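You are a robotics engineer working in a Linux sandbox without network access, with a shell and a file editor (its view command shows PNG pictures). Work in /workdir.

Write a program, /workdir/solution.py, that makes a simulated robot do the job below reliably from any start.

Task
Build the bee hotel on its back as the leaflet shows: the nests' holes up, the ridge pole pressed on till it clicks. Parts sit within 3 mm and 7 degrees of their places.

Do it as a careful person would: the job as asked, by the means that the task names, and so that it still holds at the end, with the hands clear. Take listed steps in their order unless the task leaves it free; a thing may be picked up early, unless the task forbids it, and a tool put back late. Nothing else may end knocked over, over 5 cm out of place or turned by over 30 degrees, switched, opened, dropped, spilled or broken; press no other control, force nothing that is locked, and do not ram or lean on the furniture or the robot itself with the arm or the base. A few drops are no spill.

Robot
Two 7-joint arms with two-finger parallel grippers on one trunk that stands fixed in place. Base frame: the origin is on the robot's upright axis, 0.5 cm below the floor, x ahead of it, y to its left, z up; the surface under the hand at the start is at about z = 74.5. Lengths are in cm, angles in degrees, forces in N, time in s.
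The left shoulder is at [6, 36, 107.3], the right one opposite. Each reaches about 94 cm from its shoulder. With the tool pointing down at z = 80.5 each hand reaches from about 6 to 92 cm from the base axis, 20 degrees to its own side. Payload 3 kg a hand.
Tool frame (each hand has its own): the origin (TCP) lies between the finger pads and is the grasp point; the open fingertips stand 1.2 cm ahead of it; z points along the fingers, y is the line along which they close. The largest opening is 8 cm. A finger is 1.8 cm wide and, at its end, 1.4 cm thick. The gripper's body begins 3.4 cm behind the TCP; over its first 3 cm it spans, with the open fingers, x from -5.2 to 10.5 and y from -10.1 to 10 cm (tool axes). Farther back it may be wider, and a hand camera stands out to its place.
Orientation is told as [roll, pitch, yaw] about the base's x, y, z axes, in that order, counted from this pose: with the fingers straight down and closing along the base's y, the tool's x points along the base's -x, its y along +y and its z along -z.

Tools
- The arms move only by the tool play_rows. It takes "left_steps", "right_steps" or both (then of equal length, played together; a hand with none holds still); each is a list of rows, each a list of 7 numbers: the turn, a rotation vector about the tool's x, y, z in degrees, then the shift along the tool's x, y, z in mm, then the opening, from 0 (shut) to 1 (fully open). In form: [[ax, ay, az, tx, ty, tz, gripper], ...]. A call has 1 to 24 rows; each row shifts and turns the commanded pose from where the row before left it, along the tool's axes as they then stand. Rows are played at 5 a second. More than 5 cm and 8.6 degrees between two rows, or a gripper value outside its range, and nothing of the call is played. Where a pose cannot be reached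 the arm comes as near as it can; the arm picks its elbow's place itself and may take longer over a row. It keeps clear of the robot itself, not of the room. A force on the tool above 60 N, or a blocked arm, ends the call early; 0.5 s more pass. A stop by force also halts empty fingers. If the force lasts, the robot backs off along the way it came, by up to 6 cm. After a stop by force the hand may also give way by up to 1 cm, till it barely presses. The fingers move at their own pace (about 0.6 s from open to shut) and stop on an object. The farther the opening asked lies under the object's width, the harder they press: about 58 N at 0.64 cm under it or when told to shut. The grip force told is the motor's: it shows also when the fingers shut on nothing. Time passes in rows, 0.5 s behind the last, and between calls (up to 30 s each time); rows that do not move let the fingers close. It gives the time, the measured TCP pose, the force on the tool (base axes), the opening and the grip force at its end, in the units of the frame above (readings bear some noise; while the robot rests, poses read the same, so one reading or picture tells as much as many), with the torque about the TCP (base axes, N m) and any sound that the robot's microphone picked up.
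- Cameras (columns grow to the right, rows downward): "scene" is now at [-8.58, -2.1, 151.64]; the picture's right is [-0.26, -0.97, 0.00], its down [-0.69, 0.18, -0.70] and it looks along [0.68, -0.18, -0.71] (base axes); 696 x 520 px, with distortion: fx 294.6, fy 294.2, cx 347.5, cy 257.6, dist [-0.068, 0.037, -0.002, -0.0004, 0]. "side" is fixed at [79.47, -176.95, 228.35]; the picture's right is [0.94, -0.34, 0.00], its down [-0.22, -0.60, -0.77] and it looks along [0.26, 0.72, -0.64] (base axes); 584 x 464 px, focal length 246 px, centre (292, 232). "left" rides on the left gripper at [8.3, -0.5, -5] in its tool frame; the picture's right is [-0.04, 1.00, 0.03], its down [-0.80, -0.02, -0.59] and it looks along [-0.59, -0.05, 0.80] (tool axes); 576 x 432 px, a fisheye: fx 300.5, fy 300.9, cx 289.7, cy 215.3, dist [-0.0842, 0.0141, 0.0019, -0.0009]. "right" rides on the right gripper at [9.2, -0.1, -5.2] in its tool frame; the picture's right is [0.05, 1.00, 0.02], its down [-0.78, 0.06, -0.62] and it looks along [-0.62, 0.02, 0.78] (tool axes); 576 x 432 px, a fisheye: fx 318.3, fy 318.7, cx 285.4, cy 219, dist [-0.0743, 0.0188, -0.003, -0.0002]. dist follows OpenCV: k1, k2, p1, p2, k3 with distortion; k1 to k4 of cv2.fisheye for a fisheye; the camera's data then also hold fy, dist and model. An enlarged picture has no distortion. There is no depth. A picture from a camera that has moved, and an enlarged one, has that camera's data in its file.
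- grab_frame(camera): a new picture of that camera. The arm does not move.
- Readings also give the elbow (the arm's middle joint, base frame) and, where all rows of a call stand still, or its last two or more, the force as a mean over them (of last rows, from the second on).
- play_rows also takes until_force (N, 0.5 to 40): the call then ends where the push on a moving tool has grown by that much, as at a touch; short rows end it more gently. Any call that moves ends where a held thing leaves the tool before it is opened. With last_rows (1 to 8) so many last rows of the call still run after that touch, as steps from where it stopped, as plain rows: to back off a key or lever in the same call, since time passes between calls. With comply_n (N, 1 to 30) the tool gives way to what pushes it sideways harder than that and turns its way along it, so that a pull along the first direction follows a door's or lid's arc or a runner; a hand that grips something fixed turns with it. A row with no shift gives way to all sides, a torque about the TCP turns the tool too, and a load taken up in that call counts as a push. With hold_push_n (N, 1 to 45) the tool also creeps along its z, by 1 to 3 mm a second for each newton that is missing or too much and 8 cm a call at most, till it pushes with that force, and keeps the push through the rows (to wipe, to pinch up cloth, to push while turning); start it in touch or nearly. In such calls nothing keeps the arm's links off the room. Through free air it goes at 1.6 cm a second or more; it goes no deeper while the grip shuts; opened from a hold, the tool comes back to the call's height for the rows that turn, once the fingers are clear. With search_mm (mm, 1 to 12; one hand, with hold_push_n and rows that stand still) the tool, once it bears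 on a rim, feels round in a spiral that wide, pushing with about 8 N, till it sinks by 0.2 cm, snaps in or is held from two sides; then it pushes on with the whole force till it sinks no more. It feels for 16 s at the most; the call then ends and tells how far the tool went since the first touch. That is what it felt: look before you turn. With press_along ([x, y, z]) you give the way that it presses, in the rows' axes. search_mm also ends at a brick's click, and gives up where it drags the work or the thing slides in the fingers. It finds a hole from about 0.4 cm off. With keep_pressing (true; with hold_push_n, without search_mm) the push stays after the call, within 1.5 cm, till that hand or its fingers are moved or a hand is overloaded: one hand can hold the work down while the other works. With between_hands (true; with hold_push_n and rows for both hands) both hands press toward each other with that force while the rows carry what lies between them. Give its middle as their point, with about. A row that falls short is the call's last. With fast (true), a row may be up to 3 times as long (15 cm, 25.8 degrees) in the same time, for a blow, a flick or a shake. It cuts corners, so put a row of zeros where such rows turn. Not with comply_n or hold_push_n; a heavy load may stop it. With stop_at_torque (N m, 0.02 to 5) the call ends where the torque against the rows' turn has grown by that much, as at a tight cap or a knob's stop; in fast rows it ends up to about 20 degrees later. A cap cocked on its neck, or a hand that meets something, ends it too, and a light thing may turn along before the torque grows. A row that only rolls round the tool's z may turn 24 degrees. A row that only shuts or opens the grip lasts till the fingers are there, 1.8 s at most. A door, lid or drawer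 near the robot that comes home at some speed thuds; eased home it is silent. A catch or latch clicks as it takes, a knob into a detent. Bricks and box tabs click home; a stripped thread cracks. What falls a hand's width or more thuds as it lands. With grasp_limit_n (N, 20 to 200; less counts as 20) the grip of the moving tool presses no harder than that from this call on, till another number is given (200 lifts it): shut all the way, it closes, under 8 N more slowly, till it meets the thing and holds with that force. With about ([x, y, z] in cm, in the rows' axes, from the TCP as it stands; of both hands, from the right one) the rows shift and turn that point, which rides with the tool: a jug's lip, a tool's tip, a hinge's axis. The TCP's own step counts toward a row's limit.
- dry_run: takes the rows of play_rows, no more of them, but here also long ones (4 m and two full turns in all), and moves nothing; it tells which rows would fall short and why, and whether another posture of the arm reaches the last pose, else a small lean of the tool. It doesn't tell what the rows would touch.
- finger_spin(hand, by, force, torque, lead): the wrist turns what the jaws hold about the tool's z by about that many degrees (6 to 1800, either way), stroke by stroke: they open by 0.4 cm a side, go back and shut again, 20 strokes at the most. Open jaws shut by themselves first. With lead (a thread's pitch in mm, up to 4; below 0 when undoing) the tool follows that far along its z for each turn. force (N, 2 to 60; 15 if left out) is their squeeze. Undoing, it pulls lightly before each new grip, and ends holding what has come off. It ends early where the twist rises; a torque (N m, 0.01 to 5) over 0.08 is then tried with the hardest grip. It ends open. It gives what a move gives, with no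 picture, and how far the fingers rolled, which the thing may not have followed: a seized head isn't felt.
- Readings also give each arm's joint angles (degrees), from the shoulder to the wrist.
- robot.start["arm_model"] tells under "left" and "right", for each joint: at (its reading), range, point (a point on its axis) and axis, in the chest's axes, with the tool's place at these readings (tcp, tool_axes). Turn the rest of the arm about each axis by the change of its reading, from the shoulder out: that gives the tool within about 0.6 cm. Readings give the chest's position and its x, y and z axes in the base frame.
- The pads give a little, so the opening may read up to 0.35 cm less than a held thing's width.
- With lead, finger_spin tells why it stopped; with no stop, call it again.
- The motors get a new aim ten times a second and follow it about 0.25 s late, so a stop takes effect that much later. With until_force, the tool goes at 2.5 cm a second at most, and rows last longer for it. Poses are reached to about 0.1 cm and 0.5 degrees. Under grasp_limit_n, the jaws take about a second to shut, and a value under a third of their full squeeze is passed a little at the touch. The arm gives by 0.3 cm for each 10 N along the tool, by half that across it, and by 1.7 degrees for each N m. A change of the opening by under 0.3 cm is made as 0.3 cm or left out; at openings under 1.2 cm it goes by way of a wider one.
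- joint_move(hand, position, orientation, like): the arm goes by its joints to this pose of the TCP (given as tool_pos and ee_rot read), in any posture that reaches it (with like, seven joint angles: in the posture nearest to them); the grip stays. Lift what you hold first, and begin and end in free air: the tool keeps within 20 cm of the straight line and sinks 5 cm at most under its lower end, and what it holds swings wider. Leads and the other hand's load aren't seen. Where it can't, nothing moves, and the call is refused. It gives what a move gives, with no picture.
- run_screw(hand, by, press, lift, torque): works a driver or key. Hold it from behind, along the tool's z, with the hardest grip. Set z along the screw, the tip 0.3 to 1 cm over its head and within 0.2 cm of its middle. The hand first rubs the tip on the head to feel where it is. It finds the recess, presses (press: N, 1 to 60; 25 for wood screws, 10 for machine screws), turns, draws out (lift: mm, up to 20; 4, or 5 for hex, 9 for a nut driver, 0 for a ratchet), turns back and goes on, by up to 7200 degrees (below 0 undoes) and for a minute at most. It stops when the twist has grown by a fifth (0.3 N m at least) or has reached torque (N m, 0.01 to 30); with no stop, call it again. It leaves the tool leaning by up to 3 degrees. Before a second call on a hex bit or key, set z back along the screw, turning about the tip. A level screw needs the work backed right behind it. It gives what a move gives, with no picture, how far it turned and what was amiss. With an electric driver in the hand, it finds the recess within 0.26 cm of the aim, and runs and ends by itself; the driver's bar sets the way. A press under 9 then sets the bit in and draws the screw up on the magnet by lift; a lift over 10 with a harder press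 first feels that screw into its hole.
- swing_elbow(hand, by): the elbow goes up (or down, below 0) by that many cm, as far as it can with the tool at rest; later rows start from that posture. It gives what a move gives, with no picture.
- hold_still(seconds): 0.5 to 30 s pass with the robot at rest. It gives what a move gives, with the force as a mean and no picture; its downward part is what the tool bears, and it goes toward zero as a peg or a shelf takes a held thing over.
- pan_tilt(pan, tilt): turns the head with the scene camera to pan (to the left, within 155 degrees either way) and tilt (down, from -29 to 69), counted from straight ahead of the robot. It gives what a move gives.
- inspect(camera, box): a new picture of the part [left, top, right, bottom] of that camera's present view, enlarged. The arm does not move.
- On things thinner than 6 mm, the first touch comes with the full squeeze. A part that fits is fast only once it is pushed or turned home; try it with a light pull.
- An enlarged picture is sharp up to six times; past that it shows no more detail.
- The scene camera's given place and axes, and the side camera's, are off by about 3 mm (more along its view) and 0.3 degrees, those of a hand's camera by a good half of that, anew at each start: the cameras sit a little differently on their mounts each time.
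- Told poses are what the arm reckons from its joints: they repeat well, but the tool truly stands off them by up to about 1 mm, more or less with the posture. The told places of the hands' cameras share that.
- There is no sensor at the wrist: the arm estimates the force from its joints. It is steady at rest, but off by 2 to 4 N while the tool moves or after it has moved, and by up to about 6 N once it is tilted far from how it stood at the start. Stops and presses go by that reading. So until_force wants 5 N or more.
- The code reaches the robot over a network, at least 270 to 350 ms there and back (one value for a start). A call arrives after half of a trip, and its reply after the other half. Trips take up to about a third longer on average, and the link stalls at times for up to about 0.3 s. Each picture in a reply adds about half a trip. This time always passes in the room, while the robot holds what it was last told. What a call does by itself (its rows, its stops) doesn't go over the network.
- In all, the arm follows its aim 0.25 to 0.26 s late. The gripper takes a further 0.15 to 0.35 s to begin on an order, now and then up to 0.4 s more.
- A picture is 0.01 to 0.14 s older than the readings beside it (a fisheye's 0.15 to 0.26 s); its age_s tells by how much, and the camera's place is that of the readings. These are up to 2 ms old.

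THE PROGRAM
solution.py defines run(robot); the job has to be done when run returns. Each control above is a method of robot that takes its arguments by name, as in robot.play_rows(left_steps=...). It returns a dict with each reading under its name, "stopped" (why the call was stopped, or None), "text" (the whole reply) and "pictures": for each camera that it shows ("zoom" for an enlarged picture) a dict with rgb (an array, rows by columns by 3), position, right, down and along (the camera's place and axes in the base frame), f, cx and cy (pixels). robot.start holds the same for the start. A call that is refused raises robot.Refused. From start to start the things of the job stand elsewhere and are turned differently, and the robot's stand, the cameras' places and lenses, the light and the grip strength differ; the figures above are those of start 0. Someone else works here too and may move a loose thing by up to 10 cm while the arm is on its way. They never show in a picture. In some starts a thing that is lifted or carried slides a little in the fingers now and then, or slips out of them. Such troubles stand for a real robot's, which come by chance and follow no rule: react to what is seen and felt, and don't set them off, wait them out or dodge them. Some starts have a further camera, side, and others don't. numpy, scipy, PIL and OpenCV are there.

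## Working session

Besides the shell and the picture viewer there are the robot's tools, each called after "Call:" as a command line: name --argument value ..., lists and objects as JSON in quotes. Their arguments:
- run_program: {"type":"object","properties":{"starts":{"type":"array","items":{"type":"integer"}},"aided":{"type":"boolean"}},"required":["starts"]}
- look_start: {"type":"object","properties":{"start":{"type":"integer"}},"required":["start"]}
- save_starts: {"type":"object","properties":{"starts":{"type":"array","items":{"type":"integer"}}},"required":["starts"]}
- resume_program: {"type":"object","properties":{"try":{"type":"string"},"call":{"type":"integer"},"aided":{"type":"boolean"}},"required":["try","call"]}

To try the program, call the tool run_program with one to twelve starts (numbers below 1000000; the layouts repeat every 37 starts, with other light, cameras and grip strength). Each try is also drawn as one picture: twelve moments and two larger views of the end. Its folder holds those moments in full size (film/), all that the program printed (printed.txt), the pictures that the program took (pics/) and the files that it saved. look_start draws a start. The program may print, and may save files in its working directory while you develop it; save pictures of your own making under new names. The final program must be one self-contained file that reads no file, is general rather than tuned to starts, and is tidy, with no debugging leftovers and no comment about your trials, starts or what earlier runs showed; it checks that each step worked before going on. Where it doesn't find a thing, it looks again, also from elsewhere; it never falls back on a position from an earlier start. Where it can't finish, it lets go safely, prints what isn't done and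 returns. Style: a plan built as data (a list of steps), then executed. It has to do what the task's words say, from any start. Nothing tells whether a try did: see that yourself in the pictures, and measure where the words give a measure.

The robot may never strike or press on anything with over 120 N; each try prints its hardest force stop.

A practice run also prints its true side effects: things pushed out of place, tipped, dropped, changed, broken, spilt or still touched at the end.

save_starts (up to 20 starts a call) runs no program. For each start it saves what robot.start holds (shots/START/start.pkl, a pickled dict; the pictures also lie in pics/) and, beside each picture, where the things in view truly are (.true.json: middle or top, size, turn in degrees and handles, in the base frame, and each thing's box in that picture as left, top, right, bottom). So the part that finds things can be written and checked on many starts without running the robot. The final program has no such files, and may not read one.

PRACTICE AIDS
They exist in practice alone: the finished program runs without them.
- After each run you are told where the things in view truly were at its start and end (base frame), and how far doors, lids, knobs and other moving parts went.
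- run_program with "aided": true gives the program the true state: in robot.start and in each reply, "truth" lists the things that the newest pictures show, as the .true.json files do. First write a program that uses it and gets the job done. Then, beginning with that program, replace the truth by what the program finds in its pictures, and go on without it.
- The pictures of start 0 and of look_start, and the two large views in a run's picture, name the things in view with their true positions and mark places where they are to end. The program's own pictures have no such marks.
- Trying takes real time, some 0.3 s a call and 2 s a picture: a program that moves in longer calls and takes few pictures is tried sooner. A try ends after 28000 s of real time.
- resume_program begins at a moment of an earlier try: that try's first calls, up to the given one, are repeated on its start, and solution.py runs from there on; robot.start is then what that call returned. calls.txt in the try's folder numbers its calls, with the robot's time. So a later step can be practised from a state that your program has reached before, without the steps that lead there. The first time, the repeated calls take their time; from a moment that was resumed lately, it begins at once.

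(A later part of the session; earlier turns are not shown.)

```bash
cd /workdir && wc -l src/*.py && cat src/a_geometry.py src/b_models.py
```

```text
  101 src/a_geometry.py
  355 src/b_models.py
  243 src/c_vision.py
  204 src/d_arm.py
  190 src/e_bench.py
   64 src/f_routes.py
  318 src/g_planner.py
  213 src/h_scout.py
  291 src/i_builder.py
 1979 total
"""Builds the bee hotel on its back, step by step as the leaflet shows.

Every part is found by fitting its model to the hand cameras' pictures.  Lengths are in cm,
angles in degrees, and a pose is a 4 x 4 matrix in the base frame unless it is named otherwise.
"""
import contextlib
import copy
import functools
import itertools
from collections import namedtuple

import cv2
import numpy as np
from scipy import fft, ndimage
from scipy.spatial import ConvexHull, cKDTree
from scipy.spatial.transform import Rotation

# ---------------------------------------------------------------------------- poses

X, Y, Z = np.eye(3)


def unit(v):
    v = np.asarray(v, float)
    return v / np.maximum(np.linalg.norm(v, axis=-1, keepdims=True), 1e-9)


def pose(position=(0, 0, 0), axes=np.eye(3)):
    matrix = np.eye(4)
    matrix[:3, :3], matrix[:3, 3] = axes, position
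    return matrix


def turn(rotvec):
    return pose(axes=cv2.Rodrigues(np.radians(rotvec))[0])


def flat_pose(x, y, z, yaw=0.0):
    return pose((x, y, z)) @ turn(Z * yaw)


def inverse(matrix):
    return pose(-matrix[:3, :3].T @ matrix[:3, 3], matrix[:3, :3].T)


def apply(matrix, points):
    return np.asarray(points, float) @ matrix[:3, :3].T + matrix[:3, 3]


def shifted(matrix, by):
    return pose(by) @ matrix


def scaled(matrix, factor):
    return pose(matrix[:3, 3] * factor, matrix[:3, :3])


def turn_between(a, b):
    """The rotation vector from pose a to pose b, in a's axes."""
    return Rotation.from_matrix(a[:3, :3].T @ b[:3, :3]).as_rotvec(degrees=True)


def angle_between(a, b):
    return np.degrees(np.arccos(np.clip((np.sum(a[:3, :3] * b[:3, :3]) - 1) / 2, -1, 1)))


def gap(a, b):
    return np.linalg.norm(a[:3, 3] - b[:3, 3])


def heading(v):
    return np.degrees(np.arctan2(v[1], v[0]))


def wrap(angle, period=360.0):
    return (angle + period / 2) % period - period / 2


def ring(radius, count, centre=(0, 0), start=0.0):
    angles = np.radians(start + 360 * np.arange(count) / count)
    return np.add(centre, radius * np.c_[np.cos(angles), np.sin(angles)])


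def stack(*layers):
    """The corners of a solid, from (outline, height) pairs."""
    return np.vstack([np.c_[outline, np.full(len(outline), z)] for outline, z in layers])


def box(x, y, z):
    return np.array(list(itertools.product(x, y, z)), float)


def rectangle(half_x, half_y, centre=(0, 0)):
    return np.add(centre, [(-half_x, -half_y), (half_x, -half_y), (half_x, half_y), (-half_x, half_y)])


def along(a, b, spacing):
    count = max(1, int(round(np.linalg.norm(b - a) / spacing)))
    return a + (b - a) * ((np.arange(count) + 0.5) / count)[:, None]


# ---------------------------------------------------------------------------- the kit's parts
# Sizes are for a kit of scale 1; the scale of the kit at hand is measured.  A part's origin is
# the middle of its underside.  The shell's is under the middle of its box, with y to the ridge.

FLOOR, RIM, PEG_TOP = 1.4, 5.8, 4.0
OUTER, INNER, GROOVE = 8.1, 6.9, 7.31
PITCH, SLOT = 4.8, 0.66
DIVIDER = (14.5, 0.6, 4.4)
NEST = (3.96, 3.96, 6.4)
NEST_TIPS = (0, 0, NEST[2] - 1.8)
GABLE = (14.4, 4.1, 4.4)
ROOF = (11.0, 1.4, 7.5)
POLE = (2.2, 2.2, 8.3)
GABLE_PEG, GABLE_BORE = (2.6, 9.42), -0.81
ROOF_MIDDLE, ROOF_BORE, ROOF_SLOPE = (5.845, 10.46), 3.2, 32.0
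RIDGE_PEG, POLE_BORE = 13.74, 0.42
PLATE_TIP, EAVE = 15.11, 10.9
RACK_FLOOR, RACK_TOP = 0.8, 2.4
LEAFLET = (14.5, 42.0, 27.0)


# A way to stand or lie on the table: the outline that then shows from above, its height, and where to grip.
Rest = namedtuple("Rest", "pose outline height period clamps")
# A place to grip a part: the point between the fingertips, the heading of the jaws' line, and the width.
# One that costs ROUGH or more serves only to fetch the part to a better place; where the jaws stand
# askew (a rotation vector), the part swings round by that much as they shut.  One that costs SHOVE
# is a place behind the part, from which the shut fingers can push it.
Clamp = namedtuple("Clamp", "tips yaw width cost askew", defaults=[0.0, np.zeros(3)])
ROUGH, SHOVE = 4.0, 20.0


def askew(clamps, axis, angles):
    return [clamp._replace(width=clamp.width + angle / 18, cost=max(clamp.cost, ROUGH) + angle / 30, askew=axis * angle * way)
            for clamp in clamps for angle in angles for way in (-1, 1)]


def border(polygon):
    """Points round a counter-clockwise polygon, each with the normal that points inward."""
    return np.array([(point, unit(b - a)[::-1] * (-1, 1))
                     for a, b in zip(polygon, np.roll(polygon, -1, axis=0)) for point in along(a, b, 0.25)])


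class Shape:
    """A union of convex solids, with the edges a camera can see of it and points on its skin."""

    def __init__(self, size, colour, period, clamps=()):
        self.size, self.colour, self.period, self.clamps = np.array(size), colour, period, list(clamps)
        self.solids, self.corners = [], np.zeros((0, 3))
        self.edges = np.zeros((0, 4, 3))    # point, direction, and each side's normal times its width
        self.outline = np.zeros((0, 2, 2))  # the top face's border: point, and normal into the face
        self.skin = np.zeros((0, 3))
        self.mouths = np.zeros((0, 3))      # of the holes that tell one end from the other
        self.lying, self.twists = [], (0,)

    @property
    def upright(self):
        return Rest(np.eye(4), self.outline, self.size[2], self.period, self.clamps)

    @property
    def rests(self):
        return [self.upright, *self.lying]

    def add_solid(self, corners, shown=lambda points, directions: True, spacing=0.5):
        planes = ConvexHull(corners).equations
        planes = planes[np.unique(planes.round(3) + 0.0, axis=0, return_index=True)[1]]
        on = np.abs(corners @ planes[:, :3].T + planes[:, 3]) < 2e-3
        edges = []
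        for i, j in itertools.combinations(range(len(planes)), 2):
            ends = corners[on[:, i] & on[:, j]]
            if len(ends) == 2:
                way = unit(ends[1] - ends[0])
                sides = [planes[k, :3] * np.linalg.norm(np.cross(corners[on[:, k]] - ends[0], way), axis=1).max()
                         for k in (i, j)]
                edges += [(point, way, *sides) for point in along(*ends, 0.35)]
        edges = np.array(edges)
        edges = edges[shown(edges[:, 0], edges[:, 1]) & (self.depth(edges[:, 0]) > 0.01)]
        apart = (self.edges[:, 0] @ planes[:, :3].T + planes[:, 3]).max(axis=1) > 0.01
        self.edges = np.vstack([self.edges[apart], edges])
        grid = box(*(np.linspace(a, b, int((b - a) / spacing) + 2) for a, b in zip(corners.min(0), corners.max(0))))
        depths = grid @ planes[:, :3].T + planes[:, 3]
        skin = (grid - depths.max(1)[:, None] * planes[depths.argmax(1), :3])[np.abs(depths.max(1)) < spacing / 2]
        skin = skin[(skin @ planes[:, :3].T + planes[:, 3]).max(axis=1) < 0.02]
        self.skin = np.vstack([self.skin, skin, corners])
        self.solids.append(planes)
        self.corners = np.vstack([self.corners, corners])

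    def add_border(self, polygon, hole=False, drawn=True, sunk=0.0):
        """A border of the top face, counter-clockwise; drawn if it is not an edge of a solid already."""
        self.outline = np.vstack([self.outline, border(polygon) * [[1], [-1 if hole else 1]]])
        for point, (x, y) in border(polygon) if drawn else ():
            self.add_mark((*point, self.size[2] - sunk), (y, -x, 0), Z)

    def set_lying(self, tipped, twists=(0,), rounded=False):
        """How the part lies: turned by tipped, with its length along x, and by any of the twists about its own axis."""
        corners = apply(tipped, self.corners)
        low, high = corners.min(axis=0), corners.max(axis=0)
        shift = -np.r_[(low + high)[:2] / 2, low[2]]
        flat = (corners + shift)[:, :2].round(2)
        length, width, height = high - low
        tips = max(0.15, height / 2 - 1.1)
        clamps = [Clamp((x * length, 0, tips), 90, width) for x in (0, -0.25, 0.25)]
        ends = [Clamp((x * length, 0, tips), 90, width) for x in (0, -0.33, 0.33)]
        clamps += askew(ends, Z, [angle for angle in (15, 30, 45) if width + angle / 10 < 7])
        clamps += [Clamp((end * (length / 2 + 3.2), y, 0.4), yaw, 0.0, SHOVE + abs(y) + abs(yaw) / 30)
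                   for end in (-1, 1) for y, yaw in ((0, 0), (-0.4, 0), (0.4, 0), (0, -30), (0, 30))]
        self.twists = twists
        self.lying = [Rest(pose(shift) @ tipped @ turn(Z * twist), border(flat[ConvexHull(flat).vertices]),
                           height / (2 if rounded else 1), 180, clamps) for twist in twists]

    def add_hole(self, centre, radius, sunk=0.0):
        self.add_border(ring(radius / np.cos(np.pi / 8), 8, centre), hole=True, sunk=sunk)
        self.mouths = np.vstack([self.mouths, (*centre, self.size[2])])

    def add_mark(self, point, direction, facing):
        """An edge that shows whenever the surface that bears it faces the camera."""
        self.edges = np.vstack([self.edges, [(point, direction, facing, np.zeros(3))]])

    def joined(self, other, seat, drawn):
        """This shape with another one fixed to it, whose edges are drawn too or only hide."""
        whole = copy.copy(self)
        whole.solids = self.solids + [planes @ inverse(seat) for planes in other.solids]
        whole.corners = np.vstack([self.corners, apply(seat, other.corners)])
        if drawn:
            whole.edges = np.vstack([self.edges, other.edges @ seat[:3, :3].T + np.outer((1, 0, 0, 0), seat[:3, 3])])
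        return whole

    def depth(self, points):
        """Roughly how far the points lie outside the shape."""
        depths = [(points @ planes[:, :3].T + planes[:, 3]).max(axis=1) for planes in self.solids]
        return np.min(depths, axis=0) if depths else np.ones(len(points))


def upright_only(points, directions):
    return np.abs(directions[:, 2]) > 0.99


def make_shell():
    shape = Shape((2 * OUTER, 2 * OUTER, RIM), "wood", 90)
    eave = PLATE_TIP - EAVE * np.tan(np.radians(ROOF_SLOPE))
    plate = [(0, PLATE_TIP), (EAVE, eave), (-EAVE, eave), (EAVE - 0.75, eave - 1.3), (0.75 - EAVE, eave - 1.3)]
    shape.add_solid(stack((plate, 0), (plate, FLOOR)), lambda p, d: p[:, 2] > 0.1)
    shape.add_solid(box((-OUTER, OUTER), (-OUTER, OUTER), (0, FLOOR)), lambda p, d: p[:, 2] > 0.1)
    for quarter in range(4):
        side = turn(Z * 90 * quarter)
        shape.add_solid(apply(side, box((-OUTER, OUTER), (GROOVE, OUTER), (FLOOR, RIM))))
        for span in between_slots(GROOVE):
            shape.add_solid(apply(side, box(span, (INNER, GROOVE), (FLOOR, RIM))),
                            lambda p, d: np.abs(p[:, :2]).max(axis=1) < INNER + 0.01)
        shape.clamps += [Clamp(apply(side, ((INNER + OUTER) / 2, y, RIM - 2)), 90 * quarter, OUTER - INNER, bool(y))
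                         for y in (0, -PITCH, PITCH)]
    bores = [apply(roof_seat(side), [(x, 0, 0)])[0, :2] for side in (-1, 1) for x in (-ROOF_BORE, ROOF_BORE)]
    for peg in [(0, RIDGE_PEG), GABLE_PEG, (-GABLE_PEG[0], GABLE_PEG[1]), *bores]:
        shape.add_solid(stack((ring(0.31, 8, peg), FLOOR), (ring(0.31, 8, peg), PEG_TOP - 0.15)), upright_only)
    shape.add_border(rectangle(OUTER, OUTER), drawn=False)
    shape.add_border(rectangle(INNER, INNER), hole=True, drawn=False)
    return shape


def between_slots(end):
    near, far = (PITCH - SLOT) / 2, (PITCH + SLOT) / 2
    return (-end, -far), (-near, near), (far, end)


def board_clamps(size, aside, bites):
    return [Clamp((x, 0, size[2] - bite), 90, size[1], 2 * bool(x) + bites[0] - bite) for x in (0, -aside, aside) for bite in bites]


def make_divider(colour, slots_up):
    shape = Shape(DIVIDER, colour, 180, board_clamps(DIVIDER, PITCH, (1.5, 1.0)))
    end, half, height = DIVIDER[0] / 2, DIVIDER[1] / 2, DIVIDER[2]
    pieces = [((-end, end), [(0.1, 0.1, 0), (0, 0, 0.35), (0, 0, height / 2)])]
    pieces += [(span, [(0, 0, height / 2), (0, 0, height - 0.4), (0.15, 0.1, height)]) for span in between_slots(end)]
    for (a, b), layers in pieces:
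        shape.add_solid(stack(*((rectangle((b - a) / 2 - less_x, half - less_y, ((a + b) / 2, 0)), z if slots_up else height - z)
                                for less_x, less_y, z in layers)))
    shape.add_border(rectangle(end - 0.1, half), drawn=False)
    shape.mouths = box((-PITCH / 2, PITCH / 2), [0], [height - 0.6 if slots_up else 0.6])
    shape.set_lying(turn(X * 90))
    return shape


def make_block():
    shape = Shape(NEST, "red", 180, [Clamp(NEST_TIPS, yaw, 4.0) for yaw in (0, 90)])
    shape.clamps += askew(shape.clamps, Z, [20])
    body, face = rectangle(2.01, 2.01), rectangle(1.91, 1.91)
    shape.add_solid(stack((face, 0), (body, 0.11), (body, NEST[2] - 0.11), (face, NEST[2])))
    shape.add_border(rectangle(1.97, 1.97), drawn=False)
    for x in (-0.9, 0.9):
        shape.add_border(rectangle(0.245, 1.3, (x, 0)), hole=True)
    shape.mouths = box((-0.9, 0.9), (-0.3, 0.3), [NEST[2]])
    shape.set_lying(turn(Y * 90), (0, 90))
    return shape


def make_canes():
    shape = Shape(NEST, "straw", 60, [Clamp(NEST_TIPS, yaw, 3.9) for yaw in range(15, 180, 30)])
    body = ring(NEST[0] / 2, 12)
    shape.add_solid(stack((body, 0), (body, NEST[2])), upright_only)
    for centre in [(0, 0), *ring(0.795, 6), *ring(1.56, 12)]:
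        shape.add_hole(centre, 0.22)
    for x, y in body:
        shape.add_mark((x, y, 0), unit((-y, x, 0)), unit((x, y, -0.4)))
    shape.set_lying(turn(Y * 90) @ turn(Z * 15), (0, 30), rounded=True)
    return shape


def make_log():
    shape = Shape(NEST, "wood", 60, [Clamp(NEST_TIPS, yaw, 3.9) for yaw in range(15, 180, 30)])
    body, face = ring(1.96, 24), ring(1.81, 24)
    shape.add_solid(stack((face, 0), (body, 0.13), (body, NEST[2] - 0.13), (face, NEST[2])),
                    lambda p, d: p[:, 2] < NEST[2] - 0.5)
    shape.add_border(face)
    shape.add_hole((0, 0), 0.34)
    for centre in ring(1.1, 6):
        shape.add_hole(centre, 0.26)
    shape.set_lying(turn(Y * 90), (0, 15, -15, 30), rounded=True)
    return shape


def make_gable():
    """Only the gable's middle has parallel faces; its slopes tend to squeeze it out of the jaws."""
    shape = Shape(GABLE, "yellow", 360, [Clamp((0, 0, GABLE[2] - 1.25), 90, GABLE[1])])
    deep = [Clamp((0, 0, GABLE[2] - 2.0), 90, GABLE[1], ROUGH)]
    slopes = [Clamp((side * x, y, GABLE[2] - 2.2), 90 - side * 15, width, ROUGH + 3)
              for side in (-1, 1) for x, y, width in ((3.0, -0.75, 3.2), (5.7, -1.45, 1.7))]
    shape.clamps += slopes + askew(deep + slopes, X, (14, 25)) + askew(deep, Z, (12, 24)) + askew(slopes, Z, (15, 30))
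    end, half = GABLE[0] / 2, GABLE[1] / 2
    face = np.array([(-end, -half), (end, -half), (end, 0.38 - half), (0.78, half), (-0.78, half), (-end, 0.38 - half)])
    shape.add_solid(stack((face, 0), (face, GABLE[2])))
    shape.add_border(face, drawn=False)
    for x, y, radius in ((-GABLE_PEG[0], GABLE_BORE, 0.32), (GABLE_PEG[0], GABLE_BORE, 0.42), (0, -0.81, 0.35),
                         (0, 0.8, 0.35), (-1.3, 0, 0.25), (1.3, 0, 0.25), (-4.21, -1.21, 0.25), (4.21, -1.21, 0.25)):
        shape.add_hole((x, y), radius)
    shape.set_lying(turn(X * 90))
    return shape


def make_roof():
    shape = Shape(ROOF, "blue", 180, board_clamps(ROOF, ROOF_BORE, (1.6, 1.0)))
    face = rectangle(ROOF[0] / 2, ROOF[1] / 2)
    shape.add_solid(stack((face, 0), (face, ROOF[2])))
    shape.add_border(face, drawn=False)
    for x in (-ROOF_BORE, ROOF_BORE):
        shape.add_hole((x, 0), 0.35, sunk=0.12)
    shape.set_lying(turn(X * 90))
    return shape


def make_pole():
    shape = Shape(POLE, "red", 15, [Clamp((0, 0, POLE[2] - 1.7), yaw, POLE[0]) for yaw in range(0, 180, 30)])
    body = ring(POLE[0] / 2 + 0.01, 20)
    shape.add_solid(stack((body, 0), (body, POLE[2] - 0.24), (ring(POLE[0] / 2 - 0.24, 20), POLE[2])),
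                    lambda p, d: np.abs(p[:, 2] - POLE[2] + 0.24) > 0.01)
    shape.add_border(body, drawn=False)
    for x, y in ring(POLE_BORE, 12):
        shape.add_mark((x, y, 0), unit((-y, x, 0)), -Z)
    shape.mouths = stack((ring(0.12, 6), 0))
    shape.set_lying(turn(Y * 90), rounded=True)
    return shape


def make_cheeks(size):
    """The piece of a rack that holds a board of this size, in the board's frame."""
    shape = Shape((0.82 * size[0], size[1] + 4.4, RACK_TOP), "wood", 180)
    for side in (-1, 1):
        across = side * (size[1] / 2 + np.array([0.1, 2.2]))
        shape.add_solid(box(shape.size[0] * np.array([-0.5, 0.5]), across, (-RACK_FLOOR, RACK_TOP - RACK_FLOOR)))
    return shape


def make_leaflet():
    """The leaflet stands like a tent, with its origin at the foot of its face."""
    shape = Shape(LEAFLET, "white", 360)
    depth, width, height = LEAFLET
    corners = [(x, y, z) for x, z in ((0, 0), (depth, height), (1.5 * depth, 0)) for y in (-width / 2, width / 2)]
    shape.add_solid(np.array(corners), lambda p, d: p[:, 0] < depth + 0.01, spacing=1.2)
    return shape


def roof_seat(side):
    return flat_pose(side * ROOF_MIDDLE[0], ROOF_MIDDLE[1], FLOOR, -side * ROOF_SLOPE)


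def make_shapes():
    return {"shell": make_shell(), "white divider": make_divider("white", True),
            "green divider": make_divider("green", False), "nest block": make_block(),
            "cane bundle": make_canes(), "drilled log": make_log(), "gable block": make_gable(),
            "roof board": make_roof(), "ridge pole": make_pole(), "leaflet": make_leaflet()}


class Thing:
    """A shape somewhere in the room."""

    def __init__(self, kind, shape, at, scale):
        self.kind, self.shape, self.at, self.scale = kind, shape, at, scale
        self.seat = None    # where it sits in the shell's frame, once it is built in
        self.rack = None    # the piece of a rack that it was found in
        self.known_way_up = at[2, 2] > 0.7

    def copy(self, at):
        return Thing(self.kind, self.shape, at, self.scale)

    def place(self, points):
        return apply(self.at, np.asarray(points) * self.scale)

    @property
    def size(self):
        return self.shape.size * self.scale

    @property
    def middle(self):
        return self.place(Z * self.shape.size[2] / 2)

    @property
    def skin(self):
        return self.place(self.shape.skin)

    @property
    def resting(self):
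        """Which of its ways to rest the thing is nearest to."""
        return int(np.argmax([rest.pose[2, :3] @ self.at[2, :3] for rest in self.shape.rests]))

    @property
    def rest(self):
        return self.shape.rests[self.resting]

    @property
    def stands(self):
        return self.resting == 0

    def depth(self, points):
        return self.shape.depth(apply(inverse(self.at), points) / self.scale)

    def hides(self, eye, points):
        """Which of the points this thing hides from the eye."""
        back = inverse(self.at)
        eye = apply(back, eye) / self.scale
        rays = apply(back, points) / self.scale - eye
        low, high = self.shape.corners.min(axis=0), self.shape.corners.max(axis=0)
        near = np.flatnonzero(pierced(np.c_[np.vstack([np.eye(3), -np.eye(3)]), np.r_[-high, low]], eye, rays))
        hidden = np.zeros(len(points), bool)
        if len(near):
            hidden[near] = np.any([pierced(planes, eye, rays[near]) for planes in self.shape.solids], axis=0)
        return hidden


def pierced(planes, eye, rays):
    """Which of the stretches from the eye to eye + ray pass through a convex solid."""
    rates = rays @ planes[:, :3].T + 1e-12
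    crossings = -(planes[:, :3] @ eye + planes[:, 3] + 0.01) / rates
    enter = np.where(rates < 0, crossings, 0).max(axis=1, initial=0)
    leave = np.where(rates > 0, crossings, 1).min(axis=1, initial=1)
    return enter < leave
```

```bash
cd /workdir && cat src/c_vision.py src/d_arm.py
```

```text
# ---------------------------------------------------------------------------- pictures

COLOURS = {
    "red": lambda r, g, b: (r > 1.75 * g) & (r > 1.5 * b),
    "green": lambda r, g, b: (g > 1.2 * r) & (g > 1.03 * b),
    "blue": lambda r, g, b: (b > 1.4 * r) & (b > 1.12 * g),
    "yellow": lambda r, g, b: (g > 1.9 * b) & (g > 0.55 * r) & (g < 1.2 * r),
    "straw": lambda r, g, b: (g > 1.2 * b) & (g > 0.6 * r) & (g < 1.25 * r),
    "wood": lambda r, g, b: (r > 1.08 * b) & (r > 0.95 * g) & (r < 2.3 * g),
    "white": lambda r, g, b: (np.minimum(np.minimum(r, g), b) > np.maximum(0.7 * np.maximum(np.maximum(r, g), b), 70)),
}

# The mix of red, green and blue in which a colour stands out as light.
LIGHTS = {"red": (1.5, -1, 0), "green": (-0.5, 1.5, 0), "blue": (0, 0, 1), "white": (0, 0, 1),
          **dict.fromkeys(("yellow", "straw", "wood"), (0.6, 0.4, 0))}

# How far a first guess may be off: along x, y, z (cm) and about them (degrees).
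STANDING = (0.25, 0.25, 0.08, 0.1, 0.1, 3.0)
LOOSELY = (0.2, 0.2, 0.2, 1.5, 1.5, 2.0)
LENS_PLAY = (0.18, 0.18, 0.35, 0.2, 0.2, 0.2)


def sample(image, pixels):
    """The image's values at pixels of any leading shape, interpolated."""
    flat = pixels.reshape(-1, 2).astype(np.float32)
    padded = np.pad(flat, ((0, -len(flat) % 1024 or 1024), (0, 0))).reshape(-1, 1024, 2)
    values = cv2.remap(image, padded, None, cv2.INTER_LINEAR, borderMode=cv2.BORDER_REPLICATE)
    return values.reshape(-1, *image.shape[2:])[:len(flat)].reshape(*pixels.shape[:-1], *image.shape[2:])


def slopes(image):
    return [cv2.Sobel(image, cv2.CV_32F, *order, scale=1 / 8) for order in ((1, 0), (0, 1))]


# Points on edges, where they show, their normals there, and how many pixels a cm along x, y or z pulls them that way.
Edges = namedtuple("Edges", "points pixels normals pulls weights")


class View:
    """A picture from a hand's camera."""

    def __init__(self, picture, arm, tool, opening):
        self.picture, self.arm, self.tool, self.opening = picture, arm, tool, opening
        axes = Rotation.from_matrix(np.column_stack([picture[key] for key in ("right", "down", "along")]))
        self.mount = inverse(tool) @ pose(picture["position"], axes.as_matrix())
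        self.image = cv2.GaussianBlur(np.asarray(picture["rgb"], np.float32), (0, 0), 0.8)
        self.slopes = slopes(np.log(self.image + 25))
        self.grain = 3 * float(np.percentile(np.linalg.norm(self.slopes[0][::3, ::3], axis=2), 40)) + 0.008

    def moved_to(self, tool):
        """The same camera at another tool pose, to tell where things would show."""
        other = copy.copy(self)
        other.tool = tool
        return other

    @property
    def camera(self):
        return self.tool @ self.mount @ self.arm.lens_fix

    @property
    def eye(self):
        return self.camera[:3, 3]

    def project(self, points):
        data = self.picture
        local = apply(inverse(self.camera), points)
        if data.get("model") == "fisheye":
            across = np.maximum(np.hypot(local[..., 0], local[..., 1]), 1e-9)
            angle = np.minimum(np.arctan2(across, local[..., 2]), 1.45)
            factor = angle * np.polyval([*data["dist"][::-1], 1], angle ** 2) / across
        else:
            factor = 1 / np.maximum(local[..., 2], 0.1)
        return local[..., :2] * factor[..., None] * (data["f"], data.get("fy", data["f"])) + (data["cx"], data["cy"])

    def frames(self, pixels, margin=4):
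        rows, columns = self.image.shape[:2]
        inside = np.all((pixels > margin) & (pixels < (columns - 1 - margin, rows - 1 - margin)), axis=-1)
        if self.picture.get("model") == "fisheye":
            inside &= np.linalg.norm(pixels - (self.picture["cx"], self.picture["cy"]), axis=-1) < 0.97 * self.picture["f"]
        return inside

    def sees(self, points, things):
        seen, eye = self.frames(self.project(points)), self.eye
        for thing in [Hand(self.tool, self.opening), *things]:
            seen[seen] = ~thing.hides(eye, points[seen])
        return seen

    def edges(self, thing, others):
        """The edges of a thing that should show here."""
        points, directions, side_a, side_b = thing.shape.edges.transpose(1, 0, 2)
        rays = apply(inverse(thing.at), self.eye) / thing.scale - points
        per_cm = self.picture["f"] / np.sum(rays ** 2, axis=1)
        wide_a, wide_b = (np.sum(side * rays, axis=1) * per_cm for side in (side_a, side_b))
        mark = ~side_b.any(axis=1)
        crease = (np.minimum(wide_a, wide_b) > 4) & (np.sum(unit(side_a) * unit(side_b), axis=1) < 0.8)
        shows = np.where(mark, wide_a > 3, crease | (wide_a * wide_b < 0))
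        shows &= np.abs(np.sum(unit(rays) * directions, axis=1)) < 0.97
        shows[shows] = self.sees(thing.place(points[shows]), [thing, *others])
        points, directions = thing.place(points[shows]), directions[shows] @ thing.at[:3, :3].T
        pixels = self.project(points)
        rates = (self.project(points[:, None] + 0.01 * np.eye(3)) - pixels[:, None]) / 0.01
        normals = unit(np.einsum("ij,ijk->ik", directions, rates))[:, ::-1] * (1, -1)
        return Edges(points, pixels, normals, np.einsum("ijk,ik->ij", rates, normals), np.where(crease[shows], 0.4, 1.0))

    def crossings(self, pixels, normals, width):
        """The edges that the picture has across each normal, by half pixels: offsets and clearness (0 to 1)."""
        steps = np.arange(-2 * width - 1, 2 * width + 2) / 2
        dx, dy = (sample(slope, pixels[:, None] + steps[:, None] * normals[:, None]) for slope in self.slopes)
        nx, ny = normals.T[:, :, None, None].astype(np.float32)
        across, sideways = (np.sum(slope ** 2, axis=2) for slope in (nx * dx + ny * dy, nx * dy - ny * dx))
        before, here, after = across[:, :-2], across[:, 1:-1], across[:, 2:]
        peak = (here >= before) & (here > after)
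        offsets = steps[1:-1] + peak * (before - after) / np.minimum(before - 2 * here + after, -1e-12) / 4
        outshone = ndimage.maximum_filter1d(here, 13, axis=1) - here
        return offsets, peak * here / (here + 6 * sideways[:, 1:-1] + 0.5 * outshone + self.grain ** 2)

    def plan_view(self, height, corner, cells, cell):
        """The picture laid flat on a level plane, and which of its cells are in sight."""
        x, y = np.meshgrid(*(corner[k] + cell * np.arange(cells[k]) for k in (0, 1)))
        points = np.dstack([x, y, np.full(x.shape, height)])
        pixels = self.project(points)
        blur = 0.4 * cell * self.picture["f"] / (self.eye[2] - height)
        return sample(cv2.GaussianBlur(self.image, (0, 0), blur), pixels), self.frames(pixels)


def nudge(step, frame):
    """The motion that shifts by step[:3] and turns by step[3:6] in a frame."""
    return frame @ pose(step[:3]) @ turn(step[3:6]) @ inverse(frame)


def levers(edges, frame):
    """How the edges' offsets in the picture change with a nudge in this frame."""
    return np.c_[edges.pulls @ frame[:3, :3], np.radians(np.cross(edges.points - frame[:3, 3], edges.pulls) @ frame[:3, :3])]


def coarse_step(rows, clear, weights, sigma):
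    """The step that lays the most edges on the picture's, by a random search that narrows down."""
    dice, width = np.random.default_rng(0), clear.shape[1] // 4
    steps = np.vstack([np.zeros_like(sigma), dice.normal(size=(2500, len(sigma))) * sigma * 1.2])
    for blur in np.geomspace(max(1.0, width / 9), 1.0, 5):
        kernel = np.exp(-0.5 * (np.arange(-int(5 * blur), int(5 * blur) + 1) / (2 * blur)) ** 2)
        heights = ndimage.grey_dilation(clear, structure=kernel[None] - 1)
        columns = np.clip(np.rint(2 * (steps @ rows.T + width)).astype(int), 0, 4 * width)
        scores = heights[np.arange(len(rows)), columns] @ weights / weights.sum() - 0.002 * np.sum((steps / sigma) ** 2, axis=1)
        best = steps[np.argsort(-scores)[:30]]
        steps = np.vstack([best, np.repeat(best, 25, axis=0) + dice.normal(size=(750, len(sigma))) * sigma * 2 * blur / width])
    return best[0]


def fine_step(rows, offsets, clear, sigma, total):
    """The step that lays each edge on the nearest one in the picture, by weighted least squares."""
    spreads = np.hypot(0.5, 0.015 * np.linalg.norm(rows[:, :3], axis=1))[:, None]
    step = np.zeros_like(sigma)
    for tolerance in (4, 3, 2, 1.5, 1.5):
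        weights = clear / (3 * spreads) ** 2 / (1 + ((offsets - (rows @ step)[:, None]) / (tolerance * spreads)) ** 2) ** 2
        nearest = np.arange(len(rows)), weights.argmax(axis=1)
        step = np.linalg.solve(rows.T * weights[nearest] @ rows + np.diag(sigma ** -2),
                               rows.T @ (weights * offsets)[nearest] - total / sigma ** 2)
    return step


def fit(thing, views, others=(), play=STANDING, frame=None, scale_play=0.0, lens=False, searches=1):
    """Moves a thing till its edges lie on those in the pictures; with lens, the camera on its bracket too."""
    frame = pose(thing.middle) if frame is None else frame
    sigma = np.maximum(np.r_[play, scale_play, np.multiply(LENS_PLAY, lens)], 1e-6)
    arm = views[0].arm
    total = lens * np.r_[np.zeros(7), arm.lens_fix[:3, 3], turn_between(np.eye(4), arm.lens_fix)]
    for coarse in [True] * searches + [False] * 2:
        traced = []
        for view in views:
            edges = view.edges(thing, others)
            if len(edges.points) >= 12:
                rows = np.c_[levers(edges, frame), np.sum(edges.pulls * (edges.points - thing.at[:3, 3]), axis=1), -levers(edges, view.camera)]
                traced.append((view, edges, rows))
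        if not traced:
            return
        rows = np.vstack([rows for _, _, rows in traced])
        width = int(np.clip(3 * np.percentile(np.linalg.norm(rows * sigma, axis=1), 97), 5, 90)) if coarse else 5
        offsets, clear = map(np.vstack, zip(*[view.crossings(edges.pixels, edges.normals, width) for view, edges, _ in traced]))
        weights, some = np.concatenate([edges.weights for _, edges, _ in traced]), slice(None, None, 1 + len(rows) // 260)
        if coarse:
            step = coarse_step(rows[some], clear[some], weights[some], sigma)
        else:
            step = fine_step(rows, offsets, clear * weights[:, None], sigma, total)
        total += step
        thing.at = nudge(step, frame) @ thing.at
        thing.scale *= 1 + step[6]
        if lens:
            arm.lens_fix = arm.lens_fix @ nudge(step[7:], np.eye(4))


Match = namedtuple("Match", "edges colour share")


def match(thing, view, others=()):
    """The parts of a thing's edges and of its colour that a picture bears out, and the part in sight."""
    edges = view.edges(thing, others)
    skin = thing.skin[::max(1, len(thing.shape.skin) // 700)]
    skin = skin[~thing.hides(view.eye, skin)]
    seen = view.sees(skin, others)
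    if len(edges.points) < 12 or not seen.any():
        return Match(0.0, 0.0, 0.0)
    offsets, clear = view.crossings(edges.pixels, edges.normals, 4)
    slack = np.hypot(0.9, 0.04 * np.linalg.norm(edges.pulls, axis=1))
    found = np.any((np.abs(offsets) < slack[:, None]) & (clear > 0.4), axis=1)
    inward = np.clip((thing.middle - skin) @ thing.at[:3, :3], -0.25, 0.25) @ thing.at[:3, :3].T
    tinted = COLOURS[thing.shape.colour](*(sample(view.image, view.project((skin + inward)[seen])) + 2).T)
    return Match(np.average(found, weights=edges.weights), tinted.mean(), seen.mean())


def spot(shape, rest, view, foot, scales, area, count):
    """Where a part that rests this way may be, by its outline: (score, pose, scale), best first."""
    points, normals = (rest.outline @ (1, 1j)).T
    radius = np.abs(points).max()
    cell = 0.12 if radius < 3 else 0.2 if radius < 8 else 0.3
    cells = [fft.next_fast_len(int(length / cell)) for length in area[1] - area[0]]
    image, seen = view.plan_view(foot + rest.height * np.mean(scales), area[0], cells, cell)
    dx, dy = slopes(np.log(np.maximum(image @ np.float32(LIGHTS[shape.colour]), 0) + 12))
    tint = cv2.dilate(COLOURS[shape.colour](*(image + 2).transpose(2, 0, 1)).astype(np.uint8), np.ones((5, 5)))
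    # Bark may be lighter or darker than the table, and squaring a slope drops its sign.
    power, faint = (2, 0.012) if shape.colour == "wood" and rest.pose[2, 2] < 0.5 else (1, 0.05)
    spectrum = fft.fft2((((dx + 1j * dy) / (np.hypot(dx, dy) + faint)) ** power * seen * tint).astype(np.complex64))
    best, choice = np.zeros(image.shape[:2], np.float32), np.zeros(image.shape[:2], int)
    trials = list(itertools.product(scales, np.arange(0, rest.period, np.degrees(1.6 * cell / radius))))
    for index, (scale, yaw) in enumerate(trials):
        spin = np.exp(1j * np.radians(yaw))
        at = np.round(points * spin * scale / cell)
        template = np.zeros(spectrum.shape, np.complex64)
        np.add.at(template, (at.imag.astype(int), at.real.astype(int)), (normals * spin) ** power / len(points))
        score = fft.ifft2(spectrum * fft.fft2(template).conj()).real
        choice[score > best] = index
        best = np.maximum(best, score)
    spots = []
    while len(spots) < count and best.max() > 0.3:
        row, column = np.unravel_index(best.argmax(), best.shape)
        scale, yaw = trials[choice[row, column]]
        at = flat_pose(*(area[0] + cell * np.array([column, row])), foot, yaw) @ scaled(rest.pose, scale)
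        spots.append((best[row, column], at, scale))
        taken = points * np.exp(1j * np.radians(yaw)) / cell + complex(column, row)
        cv2.fillConvexPoly(best, cv2.convexHull(np.c_[taken.real, taken.imag].astype(np.int32)), 0)
    return spots


# ---------------------------------------------------------------------------- the arms

POINTING_DOWN = np.diag([-1.0, 1.0, -1.0, 1.0])
FINGERTIP = 1.2
FULL_OPENING = 8.0
FLANGE, WRIST_OFFSET, WRIST_RADIUS = 20.7, 8.8, 6.5
FULL_STRETCH, EASY_STRETCH, LEAST_STRETCH = 71.6, 68.5, 27.0
ROLL_RANGE = 150


class Setback(Exception):
    """Something did not go as planned, and may go better from a fresh look."""

    def __init__(self, words, thing=None):
        super().__init__(words)
        self.thing = thing


class Lost(Setback):
    """A thing is not where it was last known to be."""


@functools.lru_cache(maxsize=64)
def hand_boxes(opening):
    """The fingers, the hand's body and the wrist as (low corner, high corner) in the tool frame."""
    half = opening / 2
    finger = [((-0.9, half, -0.55), (0.9, half + 1.4, FINGERTIP)),
              ((-1.0, half + 0.3, -1.3), (1.0, half + 1.95, -0.55)),
              ((-1.1, half + 0.8, -3.4), (1.1, half + 2.65, -1.3))]
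    other = [((low[0], -high[1], low[2]), (high[0], -low[1], high[2])) for low, high in finger]
    body = [((-2.3, -10.2, -10.5), (2.3, 10.2, -3.4)), ((-5.3, -2.0, -7.5), (-2.3, 2.0, -3.6)),
            ((2.3, -2.6, -10.0), (11.2, 2.6, -3.0)), ((-5.5, -5.5, -26.0), (5.5, 5.5, -10.0))]
    return np.array(finger + other + body)


class Hand:
    """The hand as something that hides things from a camera."""

    def __init__(self, tool, opening):
        self.tool, self.opening = tool, opening

    def hides(self, eye, points):
        eye = apply(inverse(self.tool), eye)
        rays = apply(inverse(self.tool), points) - eye
        sides = np.vstack([np.eye(3), -np.eye(3)])
        return np.any([pierced(np.c_[sides, np.r_[-high, low] - np.tile((0.05, 0.02, 0), 2)], eye, rays)
                       for low, high in hand_boxes(self.opening)[:7]], axis=0)


def lean_of(tool):
    """The rotation vector that tips a tool from straight down to where it points."""
    return unit(np.cross(-Z, tool[:3, 2])) * np.degrees(np.arccos(np.clip(-tool[2, 2], -1, 1)))


def tool_pose(position, yaw=0.0, lean=(0, 0, 0)):
    return pose(position) @ turn(lean) @ turn(Z * yaw) @ POINTING_DOWN


class Arm:
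    def __init__(self, robot, side):
        self.robot, self.side, self.sign = robot, side, 1 if side == "left" else -1
        self.reply = robot.start
        self.shoulder = np.add(robot.start["chest position"], (6, 36 * self.sign, 0))
        self.asked = FULL_OPENING
        self.lens_fix = np.eye(4)
        self.load, self.grip = None, None    # the thing held, and how
        self.gauged, self.heard_click = False, False
        self.mishaps = []                    # poses that did not work out
        self.sight = self.look()

    def read(self, name):
        return np.array(self.reply[f"{self.side}_{name}"], float)

    @property
    def opening(self):
        return float(self.read("opening"))

    @property
    def tool(self):
        axes = Rotation.from_euler("xyz", self.read("ee_rot"), degrees=True).as_matrix()
        return pose(self.read("tool_pos"), axes) @ POINTING_DOWN

    def wound_up(self, by=60):
        """Whether the elbow has wandered so far round that the joints may run out of room."""
        angles = self.read("joint angles")
        return max(abs(angles[0]) - 40, abs(angles[2])) > by

    def outward(self, point):
        return unit((point - self.shoulder) * (1, 1, 0))

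    def wrist(self, tool):
        way, out = tool[:3, 2], self.outward(tool[:3, 3])
        return tool[:3, 3] - FLANGE * way - WRIST_OFFSET * unit(out - out @ way * way)

    def stretch(self, tool):
        return np.linalg.norm(self.wrist(tool) - self.shoulder)

    def roll(self, tool):
        """The hand's turn about its own axis, from the middle of its range."""
        yaw = heading(-(turn(-lean_of(tool)) @ tool)[:3, 0])
        return wrap(yaw - heading(self.outward(tool[:3, 3])) + 45 * self.sign)

    def reaches(self, tool, stretch=FULL_STRETCH):
        return LEAST_STRETCH < self.stretch(tool) < stretch and abs(self.roll(tool)) < ROLL_RANGE

    def bad_luck(self, tool):
        return sum(3.0 for other in self.mishaps if gap(tool, other) < 10 and angle_between(tool, other) < 10)

    def between(self, start, end, stride=4.0, swing=7.5):
        """Poses that lead from one pose to another, the way round that the wrist can turn."""
        first, last = (np.r_[tool[:3, 3], self.roll(tool) + heading(self.outward(tool[:3, 3])) - 45 * self.sign,
                             lean_of(tool)] for tool in (start, end))
        change = last - first
        count = int(max(np.linalg.norm(change[:3]) / stride, (abs(change[3]) + np.linalg.norm(change[4:])) / swing)) + 1
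        return [tool_pose(v[:3], v[3], v[4:]) for v in np.linspace(first, last, count + 1)[1:]]

    def rows(self, waypoints, **pace):
        poses = [self.tool]
        for waypoint in waypoints:
            poses += self.between(poses[-1], waypoint, **pace)
        return [[*turn_between(a, b).tolist(), *(10 * (inverse(a) @ b)[:3, 3]).tolist(), self.asked / FULL_OPENING]
                for a, b in zip(poses, poses[1:])]

    def play(self, rows, **options):
        """Plays the rows and lets the arm come to rest; tells whether all of them ran."""
        rows = rows + [[0.0] * 6 + [self.asked / FULL_OPENING]] * 2
        for first in range(0, len(rows), 24):
            self.reply = self.robot.play_rows(**{f"{self.side}_steps": rows[first:first + 24]}, **options)
            self.heard_click |= any(sound in str(self.reply.get("heard")) for sound in ("click", "snap"))
            if self.load:
                self.follow_load()
            if self.reply["stopped"]:
                return False
        return True

    def follow_load(self):
        load = self.load
        load.at = self.tool @ self.grip.hold
        if "left the tool" in str(self.reply["stopped"]) or self.opening < 0.3 * self.grip.clamp.width:
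            self.load = None
            raise Lost(f"the {load.kind} slipped out of the fingers", load)

    def move(self, *waypoints, stride=4.0):
        """Moves through free air."""
        for way in (waypoints, waypoints[-1:]):
            if not self.play(self.rows(way, stride=stride)):
                raise Setback(f"the {self.side} arm was stopped: {self.reply['stopped']}")
            if gap(self.tool, way[-1]) < 0.6 and angle_between(self.tool, way[-1]) < 3:
                return
            if gap(self.tool, way[-1]) > 5:
                break
        raise Setback(f"the {self.side} arm fell short")

    def unwind(self, goal):
        """Goes by the joints to a pose that points down, in the posture that the arm started in."""
        self.reply = self.robot.joint_move(hand=self.side, position=goal[:3, 3].tolist(), orientation=[0, 0, float(heading(-goal[:3, 0]))],
                                           like=list(self.robot.start[f"{self.side}_joint angles"]))
        self.play([])

    def settle(self, goal, within=0.07):
        """Moves a short way, and makes up for the play in the joints."""
        for _ in range(3):
            if gap(self.tool, goal) > within or angle_between(self.tool, goal) > 6 * within:
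                self.move(goal, stride=1.0)

    def feel(self, *waypoints, force=8.0, stride=0.5):
        """Moves till the tool meets something; tells whether it got there untouched."""
        return self.play(self.rows(waypoints, stride=stride), until_force=force)

    def rise(self, by):
        self.move(shifted(self.tool, Z * by), stride=1.0)

    def push_down(self, force, **options):
        still = [[0.0] * 6 + [self.asked / FULL_OPENING]] * 5
        self.play(still, hold_push_n=force, press_along=(-self.tool[2, :3]).tolist(), **options)

    def can_go(self, *waypoints):
        """Whether the robot itself finds these poses within reach."""
        rows = self.rows(waypoints, stride=25, swing=45)
        return len(rows) > 24 or "fall short" not in self.robot.dry_run(**{f"{self.side}_steps": rows})["text"]

    def open_to(self, opening):
        self.asked = float(np.clip(opening, 0, FULL_OPENING))
        self.play([])

    def look(self, points=None):
        """A picture from where the hand is: the whole view, or an enlargement round these points."""
        if points is None:
            picture = self.robot.grab_frame(camera=self.side)["pictures"][self.side]
        else:
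            pixels = self.sight.moved_to(self.tool).project(points)
            size = np.array(self.sight.image.shape[1::-1])
            half = np.clip(np.ptp(pixels, axis=0).max() / 2 + 8, 50, 180)
            middle = np.clip((pixels.min(axis=0) + pixels.max(axis=0)) / 2, half, size - 1 - half)
            window = np.r_[middle - half, middle + half].round().astype(int).tolist()
            picture = self.robot.inspect(camera=self.side, box=window)["pictures"]["zoom"]
        return View(picture, self, self.tool, self.opening)

    def aimed_at(self, point, distance, yaw, slant):
        """The tool pose from which the point shows clear of the fingers, seen so far off the vertical."""
        tool = tool_pose(point, yaw, (24 - slant) * turn(Z * yaw)[:3, 1])
        return tool @ pose(-self.sight.mount[:3, 3] - distance * turn(Y * -24)[:3, 2])
```

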